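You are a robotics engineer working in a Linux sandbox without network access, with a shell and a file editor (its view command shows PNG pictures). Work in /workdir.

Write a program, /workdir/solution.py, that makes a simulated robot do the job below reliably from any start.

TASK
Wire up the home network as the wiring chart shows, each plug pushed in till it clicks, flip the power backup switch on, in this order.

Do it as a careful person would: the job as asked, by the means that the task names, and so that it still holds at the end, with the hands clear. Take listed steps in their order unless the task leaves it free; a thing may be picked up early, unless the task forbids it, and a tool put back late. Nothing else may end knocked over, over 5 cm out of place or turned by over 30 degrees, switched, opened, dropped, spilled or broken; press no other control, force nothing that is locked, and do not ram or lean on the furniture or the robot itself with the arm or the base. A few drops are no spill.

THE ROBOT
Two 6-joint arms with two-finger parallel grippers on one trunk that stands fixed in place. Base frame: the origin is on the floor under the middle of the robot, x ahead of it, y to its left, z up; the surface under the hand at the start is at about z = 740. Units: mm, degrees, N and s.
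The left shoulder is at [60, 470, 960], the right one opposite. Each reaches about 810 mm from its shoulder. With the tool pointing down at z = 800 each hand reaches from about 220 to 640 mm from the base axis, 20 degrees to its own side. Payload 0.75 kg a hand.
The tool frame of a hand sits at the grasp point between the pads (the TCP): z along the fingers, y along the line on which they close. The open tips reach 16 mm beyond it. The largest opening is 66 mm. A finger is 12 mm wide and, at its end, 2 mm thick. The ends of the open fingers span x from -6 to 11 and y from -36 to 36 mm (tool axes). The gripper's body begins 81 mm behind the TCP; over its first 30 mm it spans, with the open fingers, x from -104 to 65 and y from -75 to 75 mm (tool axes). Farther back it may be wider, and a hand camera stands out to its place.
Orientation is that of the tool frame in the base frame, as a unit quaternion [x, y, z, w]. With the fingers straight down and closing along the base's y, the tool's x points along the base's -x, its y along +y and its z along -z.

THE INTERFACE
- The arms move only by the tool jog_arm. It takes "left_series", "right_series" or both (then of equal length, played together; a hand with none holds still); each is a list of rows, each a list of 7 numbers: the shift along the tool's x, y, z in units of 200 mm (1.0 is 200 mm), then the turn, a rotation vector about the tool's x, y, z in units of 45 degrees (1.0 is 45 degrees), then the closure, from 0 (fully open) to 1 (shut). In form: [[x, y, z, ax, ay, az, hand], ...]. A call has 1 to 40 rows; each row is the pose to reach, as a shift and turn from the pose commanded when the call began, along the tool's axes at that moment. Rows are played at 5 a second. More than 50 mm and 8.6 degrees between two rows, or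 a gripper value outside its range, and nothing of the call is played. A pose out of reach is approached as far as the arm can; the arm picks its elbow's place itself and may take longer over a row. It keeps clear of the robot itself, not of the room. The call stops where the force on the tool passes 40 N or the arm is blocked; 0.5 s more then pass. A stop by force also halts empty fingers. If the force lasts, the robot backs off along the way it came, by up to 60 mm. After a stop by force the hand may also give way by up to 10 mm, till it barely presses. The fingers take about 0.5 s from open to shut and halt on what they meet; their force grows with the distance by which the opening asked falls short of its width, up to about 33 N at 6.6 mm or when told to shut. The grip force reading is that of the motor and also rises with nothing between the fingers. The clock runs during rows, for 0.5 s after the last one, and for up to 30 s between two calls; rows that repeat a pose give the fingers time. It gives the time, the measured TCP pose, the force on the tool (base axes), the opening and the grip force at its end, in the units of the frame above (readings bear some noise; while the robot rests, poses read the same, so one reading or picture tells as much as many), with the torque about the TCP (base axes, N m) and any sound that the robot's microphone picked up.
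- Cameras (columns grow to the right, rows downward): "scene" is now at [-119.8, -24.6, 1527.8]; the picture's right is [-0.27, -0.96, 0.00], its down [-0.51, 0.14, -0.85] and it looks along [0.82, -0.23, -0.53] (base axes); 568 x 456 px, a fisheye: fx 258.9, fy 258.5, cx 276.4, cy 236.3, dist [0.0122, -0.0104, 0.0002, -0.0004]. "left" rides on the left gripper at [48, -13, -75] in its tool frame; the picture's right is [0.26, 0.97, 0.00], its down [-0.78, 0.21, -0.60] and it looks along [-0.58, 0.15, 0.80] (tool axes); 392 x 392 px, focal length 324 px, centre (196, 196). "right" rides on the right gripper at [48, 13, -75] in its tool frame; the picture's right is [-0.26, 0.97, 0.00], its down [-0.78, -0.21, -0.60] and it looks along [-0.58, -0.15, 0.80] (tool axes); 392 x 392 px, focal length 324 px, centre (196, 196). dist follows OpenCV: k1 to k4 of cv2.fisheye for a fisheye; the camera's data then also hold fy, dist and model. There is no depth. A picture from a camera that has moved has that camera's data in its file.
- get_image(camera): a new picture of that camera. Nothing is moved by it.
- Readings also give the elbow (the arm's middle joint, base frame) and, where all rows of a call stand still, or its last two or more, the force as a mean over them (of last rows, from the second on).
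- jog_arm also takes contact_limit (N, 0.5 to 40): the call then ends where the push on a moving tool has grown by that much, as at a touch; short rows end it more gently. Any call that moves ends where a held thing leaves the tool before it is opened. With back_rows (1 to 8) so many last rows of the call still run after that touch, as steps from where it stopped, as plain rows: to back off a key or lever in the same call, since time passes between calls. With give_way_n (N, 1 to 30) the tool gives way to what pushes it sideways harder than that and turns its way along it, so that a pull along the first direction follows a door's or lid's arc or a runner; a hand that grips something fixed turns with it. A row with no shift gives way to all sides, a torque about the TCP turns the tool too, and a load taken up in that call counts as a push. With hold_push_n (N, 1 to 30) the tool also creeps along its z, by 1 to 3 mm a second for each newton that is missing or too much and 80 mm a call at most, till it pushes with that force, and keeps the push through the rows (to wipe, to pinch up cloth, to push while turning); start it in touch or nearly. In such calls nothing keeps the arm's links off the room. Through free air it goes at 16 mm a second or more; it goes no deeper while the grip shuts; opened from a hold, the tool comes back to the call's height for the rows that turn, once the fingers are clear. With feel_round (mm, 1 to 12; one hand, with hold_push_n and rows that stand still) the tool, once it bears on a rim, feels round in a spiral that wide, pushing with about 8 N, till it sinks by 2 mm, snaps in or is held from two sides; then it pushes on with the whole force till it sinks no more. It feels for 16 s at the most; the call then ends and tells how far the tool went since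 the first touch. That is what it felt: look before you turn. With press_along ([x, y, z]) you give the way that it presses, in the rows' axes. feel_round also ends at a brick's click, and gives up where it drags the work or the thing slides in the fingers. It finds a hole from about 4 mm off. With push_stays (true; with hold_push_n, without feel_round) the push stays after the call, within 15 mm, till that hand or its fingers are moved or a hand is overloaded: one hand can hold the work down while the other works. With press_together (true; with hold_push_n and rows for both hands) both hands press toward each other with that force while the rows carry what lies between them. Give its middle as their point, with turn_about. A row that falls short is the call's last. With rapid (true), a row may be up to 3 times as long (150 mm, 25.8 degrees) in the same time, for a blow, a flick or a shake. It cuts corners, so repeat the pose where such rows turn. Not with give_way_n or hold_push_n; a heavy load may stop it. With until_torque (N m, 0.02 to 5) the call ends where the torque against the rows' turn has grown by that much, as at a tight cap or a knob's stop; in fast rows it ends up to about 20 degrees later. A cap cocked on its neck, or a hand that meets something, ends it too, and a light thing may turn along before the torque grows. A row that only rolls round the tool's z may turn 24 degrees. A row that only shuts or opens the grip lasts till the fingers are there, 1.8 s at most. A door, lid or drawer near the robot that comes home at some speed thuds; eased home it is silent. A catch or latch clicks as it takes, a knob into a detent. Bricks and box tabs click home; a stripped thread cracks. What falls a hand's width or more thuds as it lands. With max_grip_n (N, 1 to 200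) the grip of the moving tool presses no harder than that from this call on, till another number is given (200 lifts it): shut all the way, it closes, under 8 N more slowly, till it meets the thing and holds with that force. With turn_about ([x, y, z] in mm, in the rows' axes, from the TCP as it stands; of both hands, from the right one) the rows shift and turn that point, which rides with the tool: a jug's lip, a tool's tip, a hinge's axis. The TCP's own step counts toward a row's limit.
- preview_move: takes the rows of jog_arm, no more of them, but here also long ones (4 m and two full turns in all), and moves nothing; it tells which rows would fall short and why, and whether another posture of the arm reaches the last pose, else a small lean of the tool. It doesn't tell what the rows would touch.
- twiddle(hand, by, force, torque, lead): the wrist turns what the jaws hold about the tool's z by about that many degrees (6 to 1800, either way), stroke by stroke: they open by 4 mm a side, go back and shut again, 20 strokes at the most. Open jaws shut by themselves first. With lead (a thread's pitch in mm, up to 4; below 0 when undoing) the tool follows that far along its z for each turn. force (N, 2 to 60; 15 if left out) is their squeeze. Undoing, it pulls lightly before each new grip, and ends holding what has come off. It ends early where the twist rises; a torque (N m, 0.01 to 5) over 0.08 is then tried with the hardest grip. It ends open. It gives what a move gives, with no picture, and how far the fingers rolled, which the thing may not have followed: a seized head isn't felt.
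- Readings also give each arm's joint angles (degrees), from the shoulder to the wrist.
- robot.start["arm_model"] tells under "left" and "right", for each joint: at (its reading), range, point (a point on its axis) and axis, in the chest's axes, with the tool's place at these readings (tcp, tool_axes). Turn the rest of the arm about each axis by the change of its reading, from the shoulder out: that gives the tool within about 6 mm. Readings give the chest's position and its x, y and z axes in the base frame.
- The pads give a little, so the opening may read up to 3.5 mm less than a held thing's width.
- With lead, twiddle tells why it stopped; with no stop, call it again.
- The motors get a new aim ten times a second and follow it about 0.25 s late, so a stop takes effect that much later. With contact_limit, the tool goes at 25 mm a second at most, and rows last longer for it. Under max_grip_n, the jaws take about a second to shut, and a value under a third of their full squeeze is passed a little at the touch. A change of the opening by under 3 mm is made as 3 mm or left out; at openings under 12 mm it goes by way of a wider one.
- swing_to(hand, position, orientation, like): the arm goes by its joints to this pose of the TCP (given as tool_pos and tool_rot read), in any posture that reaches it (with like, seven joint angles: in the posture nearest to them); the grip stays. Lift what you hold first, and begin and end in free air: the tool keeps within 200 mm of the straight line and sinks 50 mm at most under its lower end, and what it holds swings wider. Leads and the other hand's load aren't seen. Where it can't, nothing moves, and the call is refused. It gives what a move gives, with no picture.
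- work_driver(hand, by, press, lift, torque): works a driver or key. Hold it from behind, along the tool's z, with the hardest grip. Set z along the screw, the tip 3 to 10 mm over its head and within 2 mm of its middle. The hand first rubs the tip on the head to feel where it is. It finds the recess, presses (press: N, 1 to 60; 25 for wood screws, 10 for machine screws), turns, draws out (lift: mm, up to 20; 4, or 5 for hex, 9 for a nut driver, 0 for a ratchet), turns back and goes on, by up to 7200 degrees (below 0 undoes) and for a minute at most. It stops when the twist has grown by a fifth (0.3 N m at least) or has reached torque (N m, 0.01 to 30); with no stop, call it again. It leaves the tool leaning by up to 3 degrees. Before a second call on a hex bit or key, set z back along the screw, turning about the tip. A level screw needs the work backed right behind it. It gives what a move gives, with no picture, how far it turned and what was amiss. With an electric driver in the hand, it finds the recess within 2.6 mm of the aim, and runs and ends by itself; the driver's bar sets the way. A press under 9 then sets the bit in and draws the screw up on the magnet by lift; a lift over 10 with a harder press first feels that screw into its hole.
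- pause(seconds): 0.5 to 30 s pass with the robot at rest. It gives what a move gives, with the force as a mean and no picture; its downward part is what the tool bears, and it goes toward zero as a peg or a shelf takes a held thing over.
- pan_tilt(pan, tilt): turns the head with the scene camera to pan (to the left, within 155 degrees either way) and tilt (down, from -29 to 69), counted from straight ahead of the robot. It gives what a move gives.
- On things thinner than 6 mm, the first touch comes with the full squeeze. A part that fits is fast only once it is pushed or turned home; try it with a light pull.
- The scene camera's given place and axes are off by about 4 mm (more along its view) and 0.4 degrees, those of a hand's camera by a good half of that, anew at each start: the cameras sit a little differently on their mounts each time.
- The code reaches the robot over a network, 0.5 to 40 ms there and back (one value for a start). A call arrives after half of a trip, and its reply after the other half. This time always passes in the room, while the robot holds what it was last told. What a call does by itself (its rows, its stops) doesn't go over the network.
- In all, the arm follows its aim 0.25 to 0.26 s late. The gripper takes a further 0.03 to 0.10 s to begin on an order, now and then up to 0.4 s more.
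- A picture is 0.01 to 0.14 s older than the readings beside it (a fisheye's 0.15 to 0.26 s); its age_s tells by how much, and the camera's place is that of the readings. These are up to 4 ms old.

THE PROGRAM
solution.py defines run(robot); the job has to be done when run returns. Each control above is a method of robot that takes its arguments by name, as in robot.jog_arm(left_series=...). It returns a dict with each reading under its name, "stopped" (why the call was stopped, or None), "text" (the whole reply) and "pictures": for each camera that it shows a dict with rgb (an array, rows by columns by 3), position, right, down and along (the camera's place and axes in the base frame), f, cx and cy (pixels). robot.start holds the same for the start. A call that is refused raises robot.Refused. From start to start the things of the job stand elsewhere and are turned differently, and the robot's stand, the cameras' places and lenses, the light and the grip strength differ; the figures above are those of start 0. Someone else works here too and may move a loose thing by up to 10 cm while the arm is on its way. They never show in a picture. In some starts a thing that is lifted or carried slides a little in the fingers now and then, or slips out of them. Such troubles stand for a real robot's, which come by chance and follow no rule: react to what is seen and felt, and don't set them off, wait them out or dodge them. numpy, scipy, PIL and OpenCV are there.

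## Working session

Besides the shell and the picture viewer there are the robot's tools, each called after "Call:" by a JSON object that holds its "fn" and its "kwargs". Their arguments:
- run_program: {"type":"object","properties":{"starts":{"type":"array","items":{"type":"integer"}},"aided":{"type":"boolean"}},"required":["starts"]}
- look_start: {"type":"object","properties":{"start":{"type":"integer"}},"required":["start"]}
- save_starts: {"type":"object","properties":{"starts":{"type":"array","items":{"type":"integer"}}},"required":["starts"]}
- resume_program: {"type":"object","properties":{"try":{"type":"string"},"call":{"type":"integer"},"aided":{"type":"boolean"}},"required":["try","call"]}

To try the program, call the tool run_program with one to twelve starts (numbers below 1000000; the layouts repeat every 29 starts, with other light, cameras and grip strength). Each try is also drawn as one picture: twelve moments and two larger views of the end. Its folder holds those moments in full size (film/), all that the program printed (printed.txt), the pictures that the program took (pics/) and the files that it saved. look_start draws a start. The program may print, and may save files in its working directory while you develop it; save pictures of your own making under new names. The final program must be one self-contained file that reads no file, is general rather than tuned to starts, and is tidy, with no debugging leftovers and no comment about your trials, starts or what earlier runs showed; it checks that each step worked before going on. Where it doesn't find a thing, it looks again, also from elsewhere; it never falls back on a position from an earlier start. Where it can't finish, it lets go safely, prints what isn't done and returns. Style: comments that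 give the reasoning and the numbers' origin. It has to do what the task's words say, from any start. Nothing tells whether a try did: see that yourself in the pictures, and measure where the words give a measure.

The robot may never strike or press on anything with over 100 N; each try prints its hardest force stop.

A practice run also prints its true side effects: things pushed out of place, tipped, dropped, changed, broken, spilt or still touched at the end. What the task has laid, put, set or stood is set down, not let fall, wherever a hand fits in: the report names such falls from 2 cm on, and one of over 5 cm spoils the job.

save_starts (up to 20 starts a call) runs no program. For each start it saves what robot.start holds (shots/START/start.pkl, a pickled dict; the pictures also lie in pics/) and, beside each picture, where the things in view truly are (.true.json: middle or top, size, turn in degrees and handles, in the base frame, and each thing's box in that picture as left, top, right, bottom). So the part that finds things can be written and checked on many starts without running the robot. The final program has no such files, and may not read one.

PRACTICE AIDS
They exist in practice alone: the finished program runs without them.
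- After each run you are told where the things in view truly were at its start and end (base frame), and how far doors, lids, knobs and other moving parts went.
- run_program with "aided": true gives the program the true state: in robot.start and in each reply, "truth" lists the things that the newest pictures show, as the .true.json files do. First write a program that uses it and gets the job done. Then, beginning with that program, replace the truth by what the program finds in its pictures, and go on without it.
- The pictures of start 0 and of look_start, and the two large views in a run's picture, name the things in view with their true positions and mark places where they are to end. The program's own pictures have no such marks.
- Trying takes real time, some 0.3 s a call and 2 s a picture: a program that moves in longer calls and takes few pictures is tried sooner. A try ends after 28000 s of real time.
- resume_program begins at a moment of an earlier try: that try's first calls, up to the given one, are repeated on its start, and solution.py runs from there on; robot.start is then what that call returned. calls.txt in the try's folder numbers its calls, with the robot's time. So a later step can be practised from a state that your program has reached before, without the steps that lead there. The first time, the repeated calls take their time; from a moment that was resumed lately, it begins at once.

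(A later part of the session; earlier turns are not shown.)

```bash
cd /workdir; cat build.sh; wc -l src/*.py; cat src/p0_head.py src/p1_row.py
```

```text
#!/bin/bash
cd /workdir; cat src/p*.py > core.py
if [ -n "$1" ]; then cat core.py dev.py $1 > solution.py; else cp core.py solution.py; fi
   176 src/p0_head.py
   288 src/p1_row.py
   351 src/p2_arm.py
   276 src/p3_plugs.py
   180 src/p4_plan.py
   960 src/p5_job.py
  2231 total
"""Wire up the home network as its chart shows, then switch the power backup on.

The arms' readings are off by several degrees, while a socket leaves about a millimetre of play.
So the row of devices serves as the measuring rod: every hand picture that shows it tells where
that camera truly is, and from many such pictures each arm learns its own joint offsets.  Plugs
are found by colour, measured again in the fingers, lined up with their sockets and pushed home.

Lengths are in mm, angles in degrees unless said otherwise, poses are 4 x 4 matrices.  All work is
done in the row frame: its origin is on the table under the middle of the router's front, x points
into the sockets, y to the left and z up.
"""
from collections import Counter, namedtuple
from copy import copy
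from functools import cache
from itertools import islice, product, takewhile

import cv2
import numpy as np
from scipy.spatial.transform import Rotation

cv2.setNumThreads(1)

# ------------------------------------------------------------------------------------------------
# The things of the job.  Their sizes were measured by triangulation in hand pictures; where the
# row stands and where the leads lie is found anew in the pictures.
# ------------------------------------------------------------------------------------------------
TABLE_Z = 740.0                 # the table top in the base frame, from the robot's description
BOARD = 18.0                    # thickness of the board that carries the devices
SOCKET_Z = 40.0                 # all sockets are at this height above the table

# Middle, size, grey of case and print, then the print: on top (word, mm behind the front, height,
# width) and on the front (word, y of the socket under it, its kind, height, width).
Device = namedtuple('Device', 'y width depth height grey ink top front')
DEVICES = {
    'modem': Device(280, 100, 90, 45, .80, .10, [('MODEM', 26.5, 13.9, 75.2)],
                    [('LAN', 24, 'net', 8.9, 24.6), ('9V', -24, 'dc', 8.7, 14.7)]),
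    'power backup': Device(160, 110, 100, 52, .15, .80,
                           [('POWER', 33.4, 12.6, 65.9), ('BACKUP', 14.2, 12.6, 74.4)],
                           [('9V', 25, 'dc', 8.7, 14.7), ('12V', -25, 'dc', 8.9, 21.6)]),
    'router': Device(0, 180, 110, 45, .85, .10, [('ROUTER', 32.3, 22.8, 137.6)],
                     [('12V', 66, 'dc', 8.9, 21.6), ('WAN', 22, 'net', 8.2, 28.6),
                      ('LAN 1', -22, 'net', 7.9, 33.7), ('LAN 2', -66, 'net', 7.9, 33.7)]),
    'mini computer': Device(-175, 140, 120, 52, .35, .85,
                            [('MINI', 39.2, 13.6, 37.8), ('COMPUTER', 18.2, 13.4, 108.6)],
                            [('LAN', 44, 'net', 8.9, 24.6), ('USB', 0, 'usb', 8.65, 24.8),
                             ('AUDIO', -44, 'jack', 7.6, 34.5)]),
    'desktop disk': Device(-300, 80, 120, 48, .28, .85,
                           [('DESKTOP', 35.5, 9.35, 61.5), ('DISK', 21.3, 9.3, 30.2)],
                           [('USB', 0, 'usb', 8.65, 24.8)]),
    'desk speaker': Device(-392.5, 75, 80, 100, .28, .85,
                           [('DESK', 25.6, 9.1, 32.5), ('SPEAKER', 12.5, 9.0, 57.4)],
                           [('IN', 0, 'jack', 9.2, 11.2)]),
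}
HOLES = {'net': (12.9, 9.1), 'usb': (13.0, 5.5), 'dc': (6.5, 6.5), 'jack': (4.5, 4.5)}
SOCKET_Y = {(name, word): d.y + y for name, d in DEVICES.items() for word, y, *_ in d.front}

# The wiring chart: each lead's colour, its kind of plug and the two sockets that it joins.  It
# sets no order.  A finished lead hangs over the loose ones, which then have to be dragged out and
# may roll over; so on each half of the row the plugs that have an upper side come first.
CHART = {
    'yellow': ('net', ('modem', 'LAN'), ('router', 'WAN')),
    'black': ('dc', ('power backup', '12V'), ('router', '12V')),
    'orange': ('dc', ('modem', '9V'), ('power backup', '9V')),
    'blue': ('net', ('router', 'LAN 1'), ('mini computer', 'LAN')),
    'purple': ('usb', ('mini computer', 'USB'), ('desktop disk', 'USB')),
    'green': ('jack', ('mini computer', 'AUDIO'), ('desk speaker', 'IN')),
}


class Setback(Exception):
    """A step didn't work; the job goes on from a new look."""


# A picture that shows too little for a fit is a setback like any other.
TROUBLES = (Setback, ValueError, IndexError, cv2.error)


# ------------------------------------------------------------------------------------------------
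# Poses and pictures
# ------------------------------------------------------------------------------------------------
FOCAL, PIXELS = 324.2, 392      # the hand cameras
CENTRE = (PIXELS - 1) / 2


def pose(place=(0, 0, 0), axes=np.eye(3)):
    T = np.eye(4)
    T[:3, :3], T[:3, 3] = axes, place
    return T


def turn(x=0.0, y=0.0, z=0.0):
    """The rotation with this rotation vector."""
    return cv2.Rodrigues(np.radians([x, y, z], dtype=float))[0]


def rotation_vector(axes):
    return Rotation.from_matrix(axes).as_rotvec(degrees=True)


def inverse(T):
    return pose(-T[:3, :3].T @ T[:3, 3], T[:3, :3].T)


def apply(T, points):
    return np.asarray(points, float) @ T[:3, :3].T + T[:3, 3]


def difference(A, B):
    """The shift and the turn that take pose B to pose A, in the axes that both are given in."""
    return np.r_[A[:3, 3] - B[:3, 3], rotation_vector(A[:3, :3] @ B[:3, :3].T)]


def moved(T, step):
    """Pose T shifted by step[:3] and turned about its own origin by step[3:]."""
    return pose(T[:3, 3] + step[:3], turn(*step[3:]) @ T[:3, :3])


def tool_pose(place, yaw=0.0, pitch=0.0):
    """Fingers down and closing along y, then pitched to point forward, then turned about z."""
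    return pose(place, turn(z=yaw) @ turn(y=-pitch) @ np.diag([-1.0, 1.0, -1.0]))


def heading(T):
    """The direction in which a plug points, seen from above."""
    return np.degrees(np.arctan2(T[1, 0], T[0, 0]))


def toward(yaw):
    return np.stack([np.cos(np.radians(yaw)), np.sin(np.radians(yaw))], -1)


def wrapped(angle):
    return (angle + 180) % 360 - 180


def project(camera, points):
    """Pixels of points in a hand camera whose axes are right, down and along."""
    q = (np.asarray(points, float) - camera[:3, 3]) @ camera[:3, :3]
    return FOCAL * q[..., :2] / np.maximum(q[..., 2:], 1.0) + CENTRE


def rays(camera, pixels):
    flat = (np.asarray(pixels, float) - CENTRE) / FOCAL
    return np.concatenate([flat, np.ones_like(flat[..., :1])], -1) @ camera[:3, :3].T


def sample(image, pixels, outside=0.0):
    """Values of an image at a 2-D array of fractional pixels."""
    return cv2.remap(image, np.asarray(pixels, np.float32), None, cv2.INTER_LINEAR,
                     borderMode=cv2.BORDER_CONSTANT, borderValue=(outside,) * 4)


def grey(rgb):
    return cv2.cvtColor(rgb, cv2.COLOR_RGB2GRAY).astype(np.float32) / 255


def fill(mask, pixels, value=1):
    cv2.fillPoly(mask, [np.round(np.clip(pixels, -4000, 4000) * 4).astype(np.int32)], value,
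                 shift=2)


def robust_fit(residuals, start, prior, sigma, scales):
    """Gauss-Newton on residuals(x) with outliers damped and x held near the prior.

    There is one round for each of the scales: residuals well over it count as outliers.
    """
    x = np.array(start, float)
    stiffness = np.diag(1 / np.square(sigma))
    for scale in scales:
        error = residuals(x)
        slope = np.column_stack([(residuals(x + d) - error) / .01 for d in .01 * np.eye(len(x))])
        weighted = slope.T / (scale ** 2 + error ** 2)
        x -= np.linalg.solve(weighted @ slope + stiffness,
                             weighted @ error + stiffness @ (x - prior))
    return x


# ------------------------------------------------------------------------------------------------
# A drawing of the row, to be laid over pictures
# ------------------------------------------------------------------------------------------------
# The bold sans-serif of the labels as pen strokes on a cap height of 100: advance, left and right
# end of the ink, strokes.  A point marked ~ is the control point of a curve.
GLYPHS = {
    'A': (105, 3, 102, '13,-3 52,108|53,108 92,-3|26,33 79,33'),
    'B': (105, 10, 99, '20,0 20,100|20,92 56,92 ~82,92 82,72 ~82,52 56,52 20,52'
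                       '|58,52 ~88,52 88,30 ~88,8 58,8 20,8'),
    'C': (105, 6, 101, '89,72 ~82,93 56,93 ~17,93 17,50 ~17,7 56,7 ~81,7 91,30'),
    'D': (105, 10, 99, '20,0 20,100|20,92 48,92 ~88,92 88,50 ~88,8 50,8 20,8'),
    'E': (97, 10, 90, '20,0 20,100|20,92 90,92|20,51 78,51|20,8 90,8'),
    'I': (40, 10, 31, '20,0 20,100'),
    'K': (105, 10, 104, '20,0 20,100|26,42 90,104|50,58 94,-4'),
    'L': (89, 10, 84, '20,0 20,100|20,8 90,8'),
    'M': (121, 10, 111, '19,0 19,100|27,100 60,0 94,100|102,100 102,0'),
    'N': (105, 10, 95, '19,0 19,100|24,100 82,0|86,0 86,100'),
    'O': (113, 6, 107, '56,93 ~17,93 17,50 ~17,7 56,7 ~96,7 96,50 ~96,93 56,93'),
    'P': (97, 10, 92, '20,0 20,100|20,92 53,92 ~81,92 81,68 ~81,43 54,43 20,43'),
    'R': (105, 10, 102, '20,0 20,100|20,92 58,92 ~85,92 85,69 ~85,46 58,46 20,46|62,46 92,-3'),
    'S': (97, 4, 91, '78,77 ~74,93 49,93 ~19,93 19,73 ~19,58 49,52 ~81,46 81,28 ~81,7 48,7 '
                     '~20,7 15,24'),
    'T': (89, 2, 87, '44,0 44,100|0,92 90,92'),
    'U': (105, 9, 96, '19,100 19,40 ~19,7 52,7 ~86,7 86,40 86,100'),
    'V': (97, 1, 96, '11,103 48,-3 86,103'),
    'W': (137, 0, 137, '10,103 38,-3 68,103 99,-3 127,103'),
    '1': (81, 9, 77, '44,0 44,100|42,95 14,77|5,7 80,7'),
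    '2': (81, 5, 75, '16,76 ~19,93 41,93 ~64,93 64,72 ~64,60 42,43 ~20,27 14,7 80,7'),
    '9': (81, 5, 75, '65,62 ~60,41 38,41 ~15,41 15,67 ~15,93 39,93 ~65,93 65,51 ~65,7 39,7 '
                     '~22,7 18,19'),
    ' ': (40, 0, 0, ''),
}
TEXELS = 4                      # per mm; a little finer than the closest picture resolves
Face = namedtuple('Face', 'corner across down texture')


def lettering(word):
    """The ink of a word as a 0/1 image, cut to its extent."""
    letters = []
    for letter in word:
        advance, left, right, strokes = GLYPHS[letter]
        ink = np.zeros((130, advance), np.uint8)
        for stroke in filter(None, strokes.split('|')):
            line, control = [], None
            for token in stroke.split():
                point = np.array(token.lstrip('~').split(','), float)
                if token[0] == '~':
                    control = point
                elif control is None:
                    line.append(point)
                else:
                    t = np.linspace(0, 1, 9)[1:, None]
                    line.extend((1 - t) ** 2 * line[-1] + 2 * t * (1 - t) * control + t * t * point)
                    control = None
            # Stretching by 1.3 makes the level strokes thinner than the upright ones, as in print.
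            line = np.array(line) * [1, -1.3] + [-.5, 129.5]
            cv2.polylines(ink, [np.round(line * 8).astype(np.int32)], False, 1, 20, shift=3)
        ink[:, :left] = ink[:, right:] = 0
        letters.append(ink)
    ink = np.hstack(letters)
    used = np.flatnonzero(ink.any(0))
    return ink[:, used[0]:used[-1] + 1].astype(np.float32)


def paint(texture, ink, y, up, width, height, shade):
    """Prints ink with its middle y left of the texture's middle and `up` from its lower edge."""
    size = (round(2 * width * TEXELS), round(2 * height * TEXELS))
    ink = cv2.GaussianBlur(np.pad(cv2.resize(ink, size, interpolation=cv2.INTER_AREA), 4), (0, 0), .8)
    scale = np.array([width, height]) * TEXELS / size
    middle = np.array([texture.shape[1] / 2 - y * TEXELS, texture.shape[0] - up * TEXELS]) - .5
    place = np.c_[np.diag(scale), middle - scale * (np.array(ink.shape[::-1]) - 1) / 2]
    texture += (shade - texture) * cv2.warpAffine(ink, place, texture.shape[::-1])


def row_boxes():
    """The board and the devices, each as a list of textured faces."""
    def plain(shade, rows=1, columns=1):
        return np.full((round(rows * TEXELS), round(columns * TEXELS)), shade, np.float32)

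    def box(corner, width, depth, height, front, top, side):
        corner = np.array(corner, float)
        deep, across, down = np.diag([depth, -width, -height]).astype(float)
        return [Face(corner, across, down, front), Face(corner + deep, across, -deep, top),
                Face(corner + deep, -deep, down, side), Face(corner + across, deep, down, side)]

    disc = (np.hypot(*np.mgrid[-99.5:100, -99.5:100]) < 100).astype(np.float32)
    boxes = [box((4.7, 338, BOARD), 776, 110, BOARD, plain(.25), plain(.3), plain(.25))]
    for name, d in DEVICES.items():
        # Light comes from above, so fronts are darker than tops, and sides darker still.
        front, top = plain(.75 * d.grey, d.height, d.width), plain(1.05 * d.grey, d.depth, d.width)
        for word, behind, height, width in d.top:
            paint(top, lettering(word), 0, behind, width, height, d.ink)
        up = SOCKET_Z - BOARD
        for word, y, kind, height, width in d.front:
            paint(front, lettering(word), y, up + 16.3, width, height, .75 * d.ink)
            shape = disc if kind in ('dc', 'jack') else np.ones((8, 8), np.float32)
            paint(front, shape, y, up, *np.add(HOLES[kind], 1.5), .45)      # the light rim
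            paint(front, shape, y, up, *HOLES[kind], .12)
        if name == 'desk speaker':
            paint(front, disc, 0, up + 49.6, 50, 50, .08)                   # cone and dust cap
            paint(front, disc, 0, up + 49.6, 15, 15, .2)
        boxes.append(box((0, d.y + d.width / 2, BOARD + d.height), d.width, d.depth, d.height,
                         front, top, plain(.6 * d.grey)))
    return boxes


ROW = row_boxes()


def draw_row(camera):
    """The row as a hand camera would see it: grey picture and depth (0 beside the row)."""
    size = 2 * PIXELS           # drawn at twice the size against jagged edges
    lens = np.array([[2 * FOCAL, 0, (size - 1) / 2], [0, 2 * FOCAL, (size - 1) / 2], [0, 0, 1]])
    eye, axes = camera[:3, 3], camera[:3, :3]
    picture = np.full((size, size), .5, np.float32)
    number = np.zeros((size, size), np.uint8)
    planes = [np.zeros(3)]
    far_first = sorted(ROW[1:], key=lambda b: -abs((b[0].corner + b[0].across / 2 - eye)[1]))
    for corner, across, down, texture in sum(ROW[:1] + far_first, []):
        normal = np.cross(down, across)
        if normal @ (eye - corner) <= 0:
            continue
        quad = (corner + np.array([0 * down, across, across + down, down]) - eye) @ axes
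        ahead = []              # the outline, cut off 10 mm in front of the lens
        for a, b in zip(quad, np.roll(quad, -1, 0)):
            if a[2] > 10:
                ahead.append(a)
            if (a[2] > 10) != (b[2] > 10):
                ahead.append(a + (b - a) * (10 - a[2]) / (b[2] - a[2]))
        if len(ahead) < 3:
            continue
        outline = np.array(ahead) @ lens.T
        outline = outline[:, :2] / outline[:, 2:]
        x0, y0 = np.clip(outline.min(0).astype(int), 0, size)
        x1, y1 = np.clip(outline.max(0).astype(int) + 2, 0, size)
        if x1 <= x0 or y1 <= y0:
            continue
        u, v = across / texture.shape[1], down / texture.shape[0]
        warp = (np.array([[1, 0, -x0], [0, 1, -y0], [0, 0, 1]]) @ lens @ axes.T
                @ np.c_[u, v, corner - eye + (u + v) / 2])
        shown = cv2.warpPerspective(np.ones(texture.shape, np.uint8), warp, (x1 - x0, y1 - y0),
                                    flags=cv2.INTER_NEAREST) > 0
        if quad[:, 2].min() <= 10:      # what lies behind the lens would come out mirrored
            inside = np.zeros(shown.shape, np.uint8)
            cv2.fillConvexPoly(inside, np.round(outline - [x0, y0]).astype(np.int32), 1)
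            shown &= cv2.dilate(inside, None) > 0
        np.copyto(picture[y0:y1, x0:x1], where=shown, src=cv2.warpPerspective(
            texture, warp, (x1 - x0, y1 - y0), borderMode=cv2.BORDER_REPLICATE))
        number[y0:y1, x0:x1][shown] = len(planes)
        planes.append(normal @ axes / (normal @ (corner - eye)))
    nearness = (np.array(planes, np.float32)[number[::2, ::2]] * PIXEL_RAYS).sum(-1)
    return (cv2.resize(picture, (PIXELS, PIXELS), interpolation=cv2.INTER_AREA),
            np.where(nearness > 0, 1 / np.maximum(nearness, 1e-6), 0))


PIXEL_RAYS = rays(pose(), np.stack(np.mgrid[:PIXELS, :PIXELS][::-1], -1)).astype(np.float32)


# ------------------------------------------------------------------------------------------------
# Where a camera is, judged by the row
# ------------------------------------------------------------------------------------------------
Patch = namedtuple('Patch', 'point pixel scores grain')
Fix = namedtuple('Fix', 'camera information count')


def compare_patches(picture, usable, camera, reach, half):
    """Correlates small patches of the drawing with the picture, up to `reach` pixels around."""
    drawing, depth = draw_row(camera)
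    drawing = cv2.GaussianBlur(drawing, (0, 0), 1.0)
    picture = np.pad(cv2.GaussianBlur(picture, (0, 0), .7), reach, mode='edge')
    gx, gy = cv2.Sobel(drawing, -1, 1, 0) / 8, cv2.Sobel(drawing, -1, 0, 1) / 8
    window = (2 * half + 1,) * 2
    xx, xy, yy = (cv2.blur(g, window) for g in (gx * gx, gx * gy, gy * gy))
    good = cv2.erode((usable & (depth > 0)).astype(np.uint8), np.ones(window), borderValue=0) > 0
    good &= xx + yy > 1e-4      # a plain patch matches anywhere
    patches = []
    for y, x in np.argwhere(good[::half, ::half]) * half:
        scores = cv2.matchTemplate(
            picture[y - half:y + half + 2 * reach + 1, x - half:x + half + 2 * reach + 1],
            drawing[y - half:y + half + 1, x - half:x + half + 1], cv2.TM_CCOEFF_NORMED)
        grain = np.array([[xx[y, x], xy[y, x]], [xy[y, x], yy[y, x]]]) / (xx[y, x] + yy[y, x])
        patches.append(Patch(apply(camera, PIXEL_RAYS[y, x] * depth[y, x]), np.array([x, y]),
                             scores, grain))
    return patches


def best_matches(patches, around, radius, least):
    """Points of the row, their pixels and 2 x 2 weights (an edge tells nothing along itself)."""
    found = []
    for point, pixel, scores, grain in patches:
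        reach = len(scores) // 2
        dy, dx = np.ogrid[-reach:reach + 1, -reach:reach + 1]
        off = ((dx - around[0]) ** 2 + (dy - around[1]) ** 2) / radius ** 2
        j, i = np.unravel_index(np.argmax(np.where(off <= 1, scores - .05 * off, -1)), scores.shape)
        if scores[j, i] < least or not (0 < i < 2 * reach and 0 < j < 2 * reach):
            continue
        s = scores[j - 1:j + 2, i - 1:i + 2].astype(float)      # a paraboloid gives the fraction
        mixed = (s[2, 2] + s[0, 0] - s[0, 2] - s[2, 0]) / 4
        bend = np.array([[s[1, 2] + s[1, 0] - 2 * s[1, 1], mixed],
                         [mixed, s[2, 1] + s[0, 1] - 2 * s[1, 1]]])
        fraction = np.linalg.solve(2e-3 * np.eye(2) - bend,
                                   np.array([s[1, 2] - s[1, 0], s[2, 1] - s[0, 1]]) / 2)
        if np.abs(fraction).max() < 1.5:
            strength, directions = np.linalg.eigh(grain)
            weight = (directions * np.sqrt(np.clip(strength - .08, 0, None))).T
            found.append((point, pixel + [i - reach, j - reach] + fraction,
                          weight * min(1, np.sqrt(.05 / (1.001 - scores[j, i])))))
    return [np.array(column) for column in zip(*found)]


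def fit_camera(matches, camera, expected, doubt, scatter):
    """The camera pose that fits the matches, held to the expected one within doubt (mm, deg)."""
    points, pixels, weights = matches
    stiffness = np.diag(1 / np.repeat(doubt, 3) ** 2.0)
    for k in range(10):
        arm = points - camera[:3, 3]
        q = arm @ camera[:3, :3]
        error = np.einsum('nij,nj->ni', weights, project(camera, points) - pixels)
        miss = np.linalg.norm(error, axis=1)
        # Patches overlap by half, so each bit of the picture is counted four times.
        trust = 1 / np.hypot(1, miss / (scatter * max(1, 8 * .6 ** k))) / scatter / 2
        lens = np.concatenate([np.eye(2) * np.ones((len(q), 1, 1)),
                               -(q[:, :2] / q[:, 2:])[:, :, None]], 2) * FOCAL / q[:, 2:, None]
        by_point = weights @ lens @ camera[:3, :3].T
        slope = np.concatenate([-by_point, np.radians(np.cross(by_point, arm[:, None]))], 2)
        slope = (slope * trust[:, None, None]).reshape(-1, 6)
        information = slope.T @ slope
        pull = slope.T @ (error * trust[:, None]).ravel() + stiffness @ difference(camera, expected)
        camera = moved(camera, -np.linalg.solve(information + stiffness, pull))
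    return Fix(camera, information, int((miss < 2 * scatter).sum()))


def locate_camera(rgb, usable, expected, doubt, reach):
    """A Fix of the camera in the row frame, or None where too little of the row is matched."""
    picture = grey(rgb)
    patches = compare_patches(picture, usable, expected, reach, 14 if reach > 20 else 9)
    if len(patches) < 4:
        return None
    # A wrong pose mostly shifts the whole picture, so the patches vote on one common shift.
    votes = sum(cv2.dilate(np.clip(p.scores - .4, 0, None) ** 2, np.ones((7, 7)))
                * (.05 + np.linalg.eigvalsh(p.grain)[0]) for p in patches)
    shift = np.array(cv2.minMaxLoc(cv2.GaussianBlur(np.float32(votes), (0, 0), 3))[3]) - reach
    matches = best_matches(patches, shift, min(12, reach), .6)
    fix = Fix(expected, None, 0)
    for scatter, reach in [(1.5, 8), (.6, 4), (.3, 0)][0 if reach > 20 else 1:]:
        if not matches or len(matches[0]) < 4:
            return None
        fix = fit_camera(matches, fix.camera, expected, doubt, scatter)
        if reach:
            patches = compare_patches(picture, usable, fix.camera, reach, 8)
            matches = best_matches(patches, (0, 0), reach, .75)
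    return fix if fix.count >= max(4, .2 * len(patches)) else None


def find_row(shot):
    """The row's pose in the base frame from a scene picture, and how well it matches (0 to 1).

    The fisheye picture is turned into that of a hand camera aimed at the table; the drawing is
    slid over it, moved to where it fits best, and drawn again from there.
    """
    eye = np.array(shot['position'])
    row = pose((550, 0, TABLE_Z))       # the search begins straight ahead at arm's length
    along = (row[:3, 3] - eye) / np.linalg.norm(row[:3, 3] - eye)
    right = np.cross(along, [0, 0, 1]) / np.linalg.norm(along[:2])
    camera = pose(eye, np.c_[right, np.cross(along, right), along])
    q = PIXEL_RAYS @ camera[:3, :3].T @ np.c_[shot['right'], shot['down'], shot['along']]
    off_axis = np.hypot(q[..., 0], q[..., 1]) + 1e-9
    angle = np.arctan2(off_axis, q[..., 2])
    angle *= 1 + sum(k * angle ** (2 * n + 2) for n, k in enumerate(shot['dist']))
    picture = sample(grey(shot['rgb']), q[..., :2] * (angle / off_axis)[..., None]
                     * [shot['f'], shot['fy']] + [shot['cx'] - .5, shot['cy'] - .5], .5)
    picture = np.pad(picture, 60, mode='edge')
    for yaw_step in (6, 3, 1.5, .7):
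        tries = []
        for yaw in np.arange(-2, 3) * yaw_step:
            trial = row @ pose(axes=turn(z=yaw))
            drawing, depth = draw_row(inverse(trial) @ camera)
            x, y, w, h = cv2.boundingRect((depth > 0).astype(np.uint8))
            x, y = max(x - 4, 0), max(y - 4, 0)
            drawing = cv2.GaussianBlur(drawing, (0, 0), 1.0)[y:y + h + 8, x:x + w + 8]
            _, score, _, at = cv2.minMaxLoc(cv2.matchTemplate(picture, drawing, cv2.TM_CCOEFF_NORMED))
            middle = apply(trial, (30, -45, 60))
            ray = rays(camera, project(camera, middle) + at - [x + 60, y + 60])
            tries.append((score, pose(eye + ray * (middle - eye)[2] / ray[2] - middle) @ trial))
        score, row = max(tries, key=lambda t: t[0])
    return row, score
```

```bash
cd /workdir; cat src/p2_arm.py
```

```text
# ------------------------------------------------------------------------------------------------
# The arms
# ------------------------------------------------------------------------------------------------
FULL_OPENING = 66.0
TIP_Z, TIP_BACK = 16.3, 7.5     # the fingertips' end and its rear corner, in tool axes
# A finger's outline as its camera sees it (tool x, distance outward from the pad, tool z), fitted
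# to pictures at several openings: up the outer edge, the tip's three corners, up the inner edge.
FINGER = np.array([[11.9, 11.6, -5.5], [TIP_BACK, 2.1, TIP_Z], [TIP_BACK, 0, TIP_Z],
                   [-2.0, 0, TIP_Z - .2], [-19.0, 4.7, -30.5]])
# How far each joint trails its command through friction, from fits of command against reading.
# At the shoulder that is 8 mm of tool height, so every reversal has to take up this slack first.
SLACK = np.array([.13, 1.0, .22, .15, .2, .1])
STIFFNESS = np.array([4.3, 4.5, 5.0, .9, 2.7, .5])   # N m per degree, from pressing on the table
WRIST_REACH = 585               # shoulder to wrist; the arm is straight, and limp, at 606
NEAREST = 200                   # from 175 on, the hand meets the arm's own foot
# The robot keeps its gripper clear of its trunk.  By preview_move, these points of the gripper's
# body have to stay ahead of x = 186 in the base frame; the joints' slack adds 5 mm to that.
TRUNK_X = 191
GRIPPER = [(x, y, z) for x, y in ((45, 0), (0, 75), (0, -75), (-104, 0)) for z in (-81, -111)]


def finger_outline(opening, side):
    return FINGER * [1, side, 1] + [0, side * opening / 2, 0]


class Arm:
    """One arm.  Its poses are true ones, in the row frame, as far as they have been learned."""

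    def __init__(self, robot, hand, row):
        self.robot, self.hand = robot, hand
        self.side = 1 if hand == 'left' else -1
        model = robot.start['arm_model'][hand]
        self.moving = [0, 1, 3, 4, 5, 6]        # the third of the seven joints is fixed
        chest = np.array(robot.start['chest position'])
        self.zero = np.array(model['at'])[self.moving]
        self.limits = np.array(model['range'])[self.moving]
        self.points = np.array(model['point'])[self.moving] + chest
        axes = np.array(model['axis'])[self.moving]
        self.axes = axes / np.linalg.norm(axes, axis=1)[:, None]
        self.zero_pose = pose(np.array(model['tcp']) + chest,
                              Rotation.from_matrix(np.transpose(model['tool_axes'])).as_matrix())
        # The camera in the tool frame, from the robot's description.
        s = self.side
        self.drawn_mount = pose((48, -13 * s, -75), Rotation.from_matrix(np.transpose(
            [[.255 * s, .967, 0], [-.7756, .204 * s, -.5975], [-.5775, .153 * s, .802]])).as_matrix())
        self.finger_mount = self.drawn_mount
        self.mount_known = False
        self.row = row
        self.fixes = []
        self.adopt(np.zeros(15))
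        self.lag = np.zeros(6)
        self.closure = 0.0
        self.heard = ''                         # the sounds since someone last emptied this
        self.read(robot.start)

    # ---- kinematics

    def chain(self, angles):
        """Tool poses, joint axes and points on them in the base frame, for rows of joint angles."""
        turns = np.radians(np.atleast_2d(angles) - self.zero)
        R, t = np.tile(np.eye(3), (len(turns), 1, 1)), np.zeros((len(turns), 3))
        axes, points = [], []
        for axis, point, angle in zip(self.axes, self.points, turns.T[:, :, None, None]):
            axes.append(R @ axis)
            points.append(R @ point + t)
            K = np.cross(np.eye(3), axis)
            R = R @ (np.eye(3) + np.sin(angle) * K + (1 - np.cos(angle)) * K @ K)
            t = points[-1] - R @ point
        T = np.tile(np.eye(4), (len(turns), 1, 1))
        T[:, :3, :3], T[:, :3, 3] = R, t
        return T @ self.zero_pose, np.stack(axes, 1), np.stack(points, 1)

    def joints_for(self, target, angles, free=6):
        """The joint angles nearest to the given ones that put the tool at a base-frame pose.

        If only the first three joints are free, they put it at that pose's place.
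        """
        lever = np.repeat([1, 3.5], 3)          # a degree counts as its arc at the 200 mm hand
        for _ in range(25):
            (T,), (axes,), (points,) = self.chain(angles)
            error = (difference(target, T) * lever)[:free]
            if np.abs(error).max() < .02:
                break
            slope = np.c_[np.radians(np.cross(axes, T[:3, 3] - points)), axes] * lever
            slope = slope[:free, :free]
            step = np.linalg.solve(slope @ slope.T + .002 * np.eye(free), slope @ error)
            angles = angles + np.pad(step, (0, 6 - free)) / max(1, np.abs(step).max() / 20)
        return angles

    def readings_for(self, target, angles, free=6):
        target = inverse(self.frame) @ target
        return self.joints_for(target, angles + self.offsets, free) - self.offsets

    def stretch(self, target):
        """The distance from shoulder to wrist with the tool at the target."""
        return np.linalg.norm(apply(target, (0, 0, -200)) - apply(self.frame, self.points[1]))

    def bearing(self, target):
        """The direction from the shoulder to the wrist, seen from above."""
        way = apply(target, (0, 0, -200)) - apply(self.frame, self.points[1])
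        return np.degrees(np.arctan2(way[1], way[0]))

    def yaw(self, target):
        """The hand's heading, counted the way round that the wrist can turn to it."""
        return self.bearing(target) + wrapped(heading(target) + 180 - self.bearing(target))

    def posture(self, target):
        """The joint angles for a pose, of the wrist's two postures the one that is bent forward."""
        inward = -self.side * self.bearing(target)
        guess = np.array([inward, 0, 80, 0, 95, inward + self.side * self.yaw(target)])
        angles = self.readings_for(target, guess)
        if angles[4] + self.offsets[4] < 0:
            angles[3:] = angles[3] + 180, -angles[4] - 2 * self.offsets[4], angles[5] + 180
        return wrapped(angles)

    def within_limits(self, angles):
        return np.all((angles > self.limits[:, 0] + 4) & (angles < self.limits[:, 1] - 4))

    def reaches(self, target, stretch=WRIST_REACH):
        if not NEAREST < self.stretch(target) < stretch:
            return False
        angles = self.posture(target)
        # The hand's bend from the forearm.  To pitch up beyond the straight wrist, the forearm has
        # to roll round that singular posture, and it needs some degrees to the side for that.
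        roll = np.radians(angles[3])
        down, aside = (angles[4] + self.offsets[4]) * np.array([np.cos(roll), abs(np.sin(roll))])
        return ((down > 6 or aside > max(6, -down)) and self.within_limits(angles)
                and apply(self.chain(angles)[0][0], GRIPPER)[:, 0].min() > TRUNK_X)

    def path(self, target, step):
        """Joint angles along the straight line to the target, at most `step` mm apart.

        Where the wrist would straighten or meet a stop on the way, its joints turn evenly instead.
        """
        start = self.tool
        way = difference(target, start)
        count = int(max(np.linalg.norm(way[:3]) / step, np.linalg.norm(way[3:]) / 4.5)) + 1
        poses = [moved(start, way * share) for share in np.arange(1, count + 1) / count]
        path = [self.angles]
        for T in poses:
            path.append(self.readings_for(T, path[-1]))
        if all(angles[4] + self.offsets[4] > 4 and self.within_limits(angles) for angles in path[1:]):
            return path
        guesses = np.linspace(self.angles, self.posture(target), count + 1)[1:]
        return path[:1] + [self.readings_for(T, guess, 3) for T, guess in zip(poses, guesses)]

    def read(self, reply):
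        # The pose is given more finely than the joint angles, so these are worked out from it.
        self.angles = self.joints_for(
            pose(reply[self.hand + '_tool_pos'],
                 Rotation.from_quat(reply[self.hand + '_tool_rot']).as_matrix()),
            np.array(reply[self.hand + '_joint angles'])[self.moving])
        self.opening = reply[self.hand + '_grip_width']
        self.support = reply[self.hand + '_force'][2]

    @property
    def tool(self):
        return self.frame @ self.chain(self.angles + self.offsets)[0][0]

    @property
    def camera(self):
        return self.tool @ self.mount

    # ---- learning where the hand truly is

    def adopt(self, errors):
        """Takes on six joint offsets, the base's shift and turn, and the camera's turn."""
        self.errors, self.offsets = errors, errors[:6]
        shoulder = pose(self.points[1])
        self.frame = moved(inverse(self.row) @ shoulder, errors[6:12]) @ inverse(shoulder)
        self.mount = pose(axes=turn(*errors[12:])) @ self.finger_mount

    def learn(self, fix):
        """Fits the arm's errors to all camera fixes so far."""
        # Single fixes scatter by 0.4 mm and 0.1 degrees more than their patches account for.
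        spread = np.linalg.inv(fix.information + 1e-4 * np.eye(6)) + np.diag(np.repeat([.4, .1], 3) ** 2)
        self.fixes.append((self.angles, fix.camera, np.linalg.cholesky(np.linalg.inv(spread)).T))
        angles, seen, weights = (np.array(column) for column in zip(*self.fixes))

        def residuals(errors):
            self.adopt(errors)
            T = self.frame @ self.chain(angles + self.offsets)[0] @ self.mount
            miss = np.c_[T[:, :3, 3] - seen[:, :3, 3],
                         rotation_vector(T[:, :3, :3] @ seen[:, :3, :3].transpose(0, 2, 1))]
            return np.einsum('nij,nj->ni', weights, miss).ravel()

        # Expected sizes: the wrist's joints are off the most; the scene camera gave the row's place
        # within about 10 mm and a degree; the table's height is known.
        sigma = [1, 1, 1, 3, 3, 3, 12, 12, 3, .7, .7, 1.2, .3, .3, .3]
        scales = (200, 50, 12, 3, 2) if len(self.fixes) < 12 else (4, 2)
        self.adopt(robust_fit(residuals, self.errors, np.zeros(15), sigma, scales))

    def measure_mount(self, pictures):
        """Finds the camera's place on the hand from the dark fingers in (picture, opening) pairs."""
        along = np.linspace(.08, .92, 16)[:, None]

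        def edges(opening, mount):
            """Pixels on the fingers' two long edges and the tip's, with normals pointing out."""
            pixels, normals = [], []
            for side in (-1, 1):
                corners = finger_outline(opening, side)
                for k, shares in ((0, along), (2, along[4:12:2]), (3, along)):
                    line = project(mount, corners[k] + shares * (corners[k + 1] - corners[k]))
                    way = (line[-1] - line[0]) / np.linalg.norm(line[-1] - line[0])
                    pixels.append(line)
                    normals.append(np.tile([-way[1] * side, way[0] * side], (len(line), 1)))
            return np.vstack(pixels), np.vstack(normals)

        shift = np.zeros(6)
        for reach in (28, 14, 7, 3):            # pixels; a mount 5 mm off shifts the tips by 18
            marks = []
            for rgb, opening in pictures:
                pixels, normals = edges(opening, moved(self.drawn_mount, shift))
                steps = np.arange(-reach - 2, reach + 2.1, .5)
                profile = sample(cv2.GaussianBlur(grey(rgb), (0, 0), .6),
                                 pixels[:, None] + steps[:, None] * normals[:, None], np.nan)
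                rise = np.nan_to_num(profile[:, 4:] - profile[:, :-4])
                contrast = np.nan_to_num(rise / (profile[:, :-4] + .1))
                near = np.abs(np.arange(rise.shape[1]) - contrast.argmax(1)[:, None]) <= 3
                weight = np.clip(rise, 0, None) * near + 1e-9
                marks.append((pixels + normals * (weight @ steps[2:-2] / weight.sum(1))[:, None],
                              normals, contrast.max(1) > .5))

            def residuals(x):
                return np.concatenate([
                    ((edges(opening, moved(self.drawn_mount, x))[0] - at) * normals).sum(1)[clear]
                    for (_, opening), (at, normals, clear) in zip(pictures, marks)])

            shift = robust_fit(residuals, shift, np.zeros(6), [1, 1, 1, .08, .08, .08],
                               (reach / 2, reach / 4, reach / 8))
        self.finger_mount = moved(self.drawn_mount, shift)
        self.mount_known = True
        self.adopt(self.errors)

    def unhidden(self, margin=3):
        """The pixels that the fingers don't cover."""
        covered = np.zeros((PIXELS, PIXELS), np.uint8)
        for side in (-1, 1):
            p = project(self.mount, finger_outline(self.opening, side))
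            outer, inner = (b + 900 * (a - b) / np.linalg.norm(a - b)
                            for a, b in ((p[0], p[1]), (p[4], p[3])))
            fill(covered, np.vstack([outer, p[1:4], inner, outer + inner - p[2]]))
        margin = margin if self.mount_known else 20
        return cv2.dilate(covered, np.ones((2 * margin + 1,) * 2)) == 0

    def picture(self):
        return self.call('get_image', camera=self.hand)['pictures'][self.hand]['rgb']

    def orient(self, rgb, usable):
        """Learns from the row in a picture just taken.  Returns the Fix, or None."""
        practised = len(self.fixes) >= 5
        # Before anything is learned the camera may be off by 6 degrees and 15 mm: 50 pixels.
        doubt, reach = ((1.0, .3), 9) if practised else ((8, 4), 55)
        fix = locate_camera(rgb, usable, self.camera, doubt, reach)
        if fix is not None and fix.count >= (6 if practised else 25):
            self.learn(fix)
        return fix

    # ---- moving

    def call(self, control, **arguments):
        try:
            reply = getattr(self.robot, control)(**arguments)
        except self.robot.Refused as refusal:
            raise Setback(f'the robot refused a call: {refusal}') from refusal
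        self.heard += str(reply.get('heard') or '')
        return reply

    def jog(self, rows, **options):
        """Plays rows; tells whether the call ran to its end."""
        reply = self.call('jog_arm', **{self.hand + '_series': rows}, **options)
        self.read(reply)
        if reply['stopped']:                    # a stop sets the command to the reading
            self.lag = np.zeros(6)
        return not reply['stopped']

    def command(self, angles):
        """Plays rows of commanded joint angles; the command so far is the reading plus the lag."""
        rows = np.vstack([self.angles + self.lag, angles])
        while True:     # a row may be 50 mm and 8.6 degrees long, and turn a joint by 30 degrees
            T = self.chain(rows)[0]
            steps = np.array([difference(after, before) for before, after in zip(T, T[1:])])
            long = np.flatnonzero((np.linalg.norm(steps.reshape(-1, 2, 3), axis=2) > (45, 8)).any(1)
                                  | (np.abs(np.diff(rows, axis=0)).max(1) > 15))
            if not len(long):
                break
            rows = np.insert(rows, long + 1, (rows[long] + rows[long + 1]) / 2, axis=0)
        return all(self.jog([[*step[:3, 3] / 200, *rotation_vector(step[:3, :3]) / 45, self.closure]
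                             for step in inverse(T[first]) @ T[first + 1:first + 41]])
                   for first in range(0, len(T) - 1, 40))

    def move(self, target, step=22.0):
        """Goes to the target on a straight line, by at most `step` mm in a row."""
        path, lag, rows = self.path(target, step), self.lag, []
        for before, angles in zip(path, path[1:]):
            # A joint that is to stay within a few hundredths of a degree is left where it is.
            turns = np.abs(angles - before) > .03 / (len(path) - 1)
            lag = np.where(turns, SLACK * np.sign(angles - before), lag)
            if not rows and np.abs(lag - self.lag).max() > .2:
                rows.append(before + lag)
            rows.append(angles + lag)
        began = self.angles
        if not self.command(rows + rows[-1:]):
            raise Setback(f'the {self.hand} hand was stopped on its way')
        # A joint that has truly moved trails by its whole slack, the others by what is left over.
        turned = (np.abs(self.angles - began) > .3) & (np.abs(lag) == SLACK)
        self.lag = np.where(turned, lag, np.clip(rows[-1] - self.angles, -SLACK, SLACK))
        if np.linalg.norm(difference(target, self.tool)) > 20:      # twice what the slack explains
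            raise Setback(f'the {self.hand} hand fell short of its aim')

    def travel(self, target, height=110):
        """Goes up till the TCP is at least that high, across, and down to the target."""
        start, end = (pose((0, 0, max(0, height - T[2, 3]))) @ T for T in (self.tool, target))
        way = [start, end]
        if abs(self.yaw(end) - self.yaw(start)) > 120:  # the short way round may meet a stop
            way.insert(1, tool_pose((start[:3, 3] + end[:3, 3]) / 2,
                                    (self.yaw(start) + self.yaw(end)) / 2, 10))
        for T in way:
            if np.linalg.norm(difference(T, self.tool)) > 6:
                self.move(T)
        if target[2, 3] < height:
            self.move(target)

    def aim(self, angles):
        """Commands these joint angles as they are, and gives the arm time to get there."""
        done = self.command([(self.angles + self.lag + angles) / 2, angles, angles])
        if done:
            self.lag = angles - self.angles
        return done

    def nudge(self, step):
        """Adds a small shift and turn to the command as it stands, so joints keep their slack."""
        return self.aim(self.readings_for(moved(self.tool, step), self.angles) + self.lag)

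    def press(self, target, slack, force, point):
        """Aims at the target while pushing with a force (N) at a point.

        A blocked tool that is merely told to go on pushes sideways half as hard as ahead, because
        the joints differ in stiffness.  So force is asked for as the joint torques that make it.
        """
        _, (axes,), (points,) = self.chain(self.angles + self.offsets)
        levers = np.cross(axes, apply(inverse(self.frame), point) - points)
        torques = levers @ (self.frame[:3, :3].T @ force) / 1000
        return self.aim(self.readings_for(target, self.angles) + slack + torques / STIFFNESS)

    def grip(self, opening):
        self.closure, commanded = 1 - min(1, opening / FULL_OPENING), self.angles + self.lag
        if self.jog([[0, 0, 0, 0, 0, 0, self.closure]] * 3):
            self.lag = commanded - self.angles  # an arm that waits creeps up to its command
```

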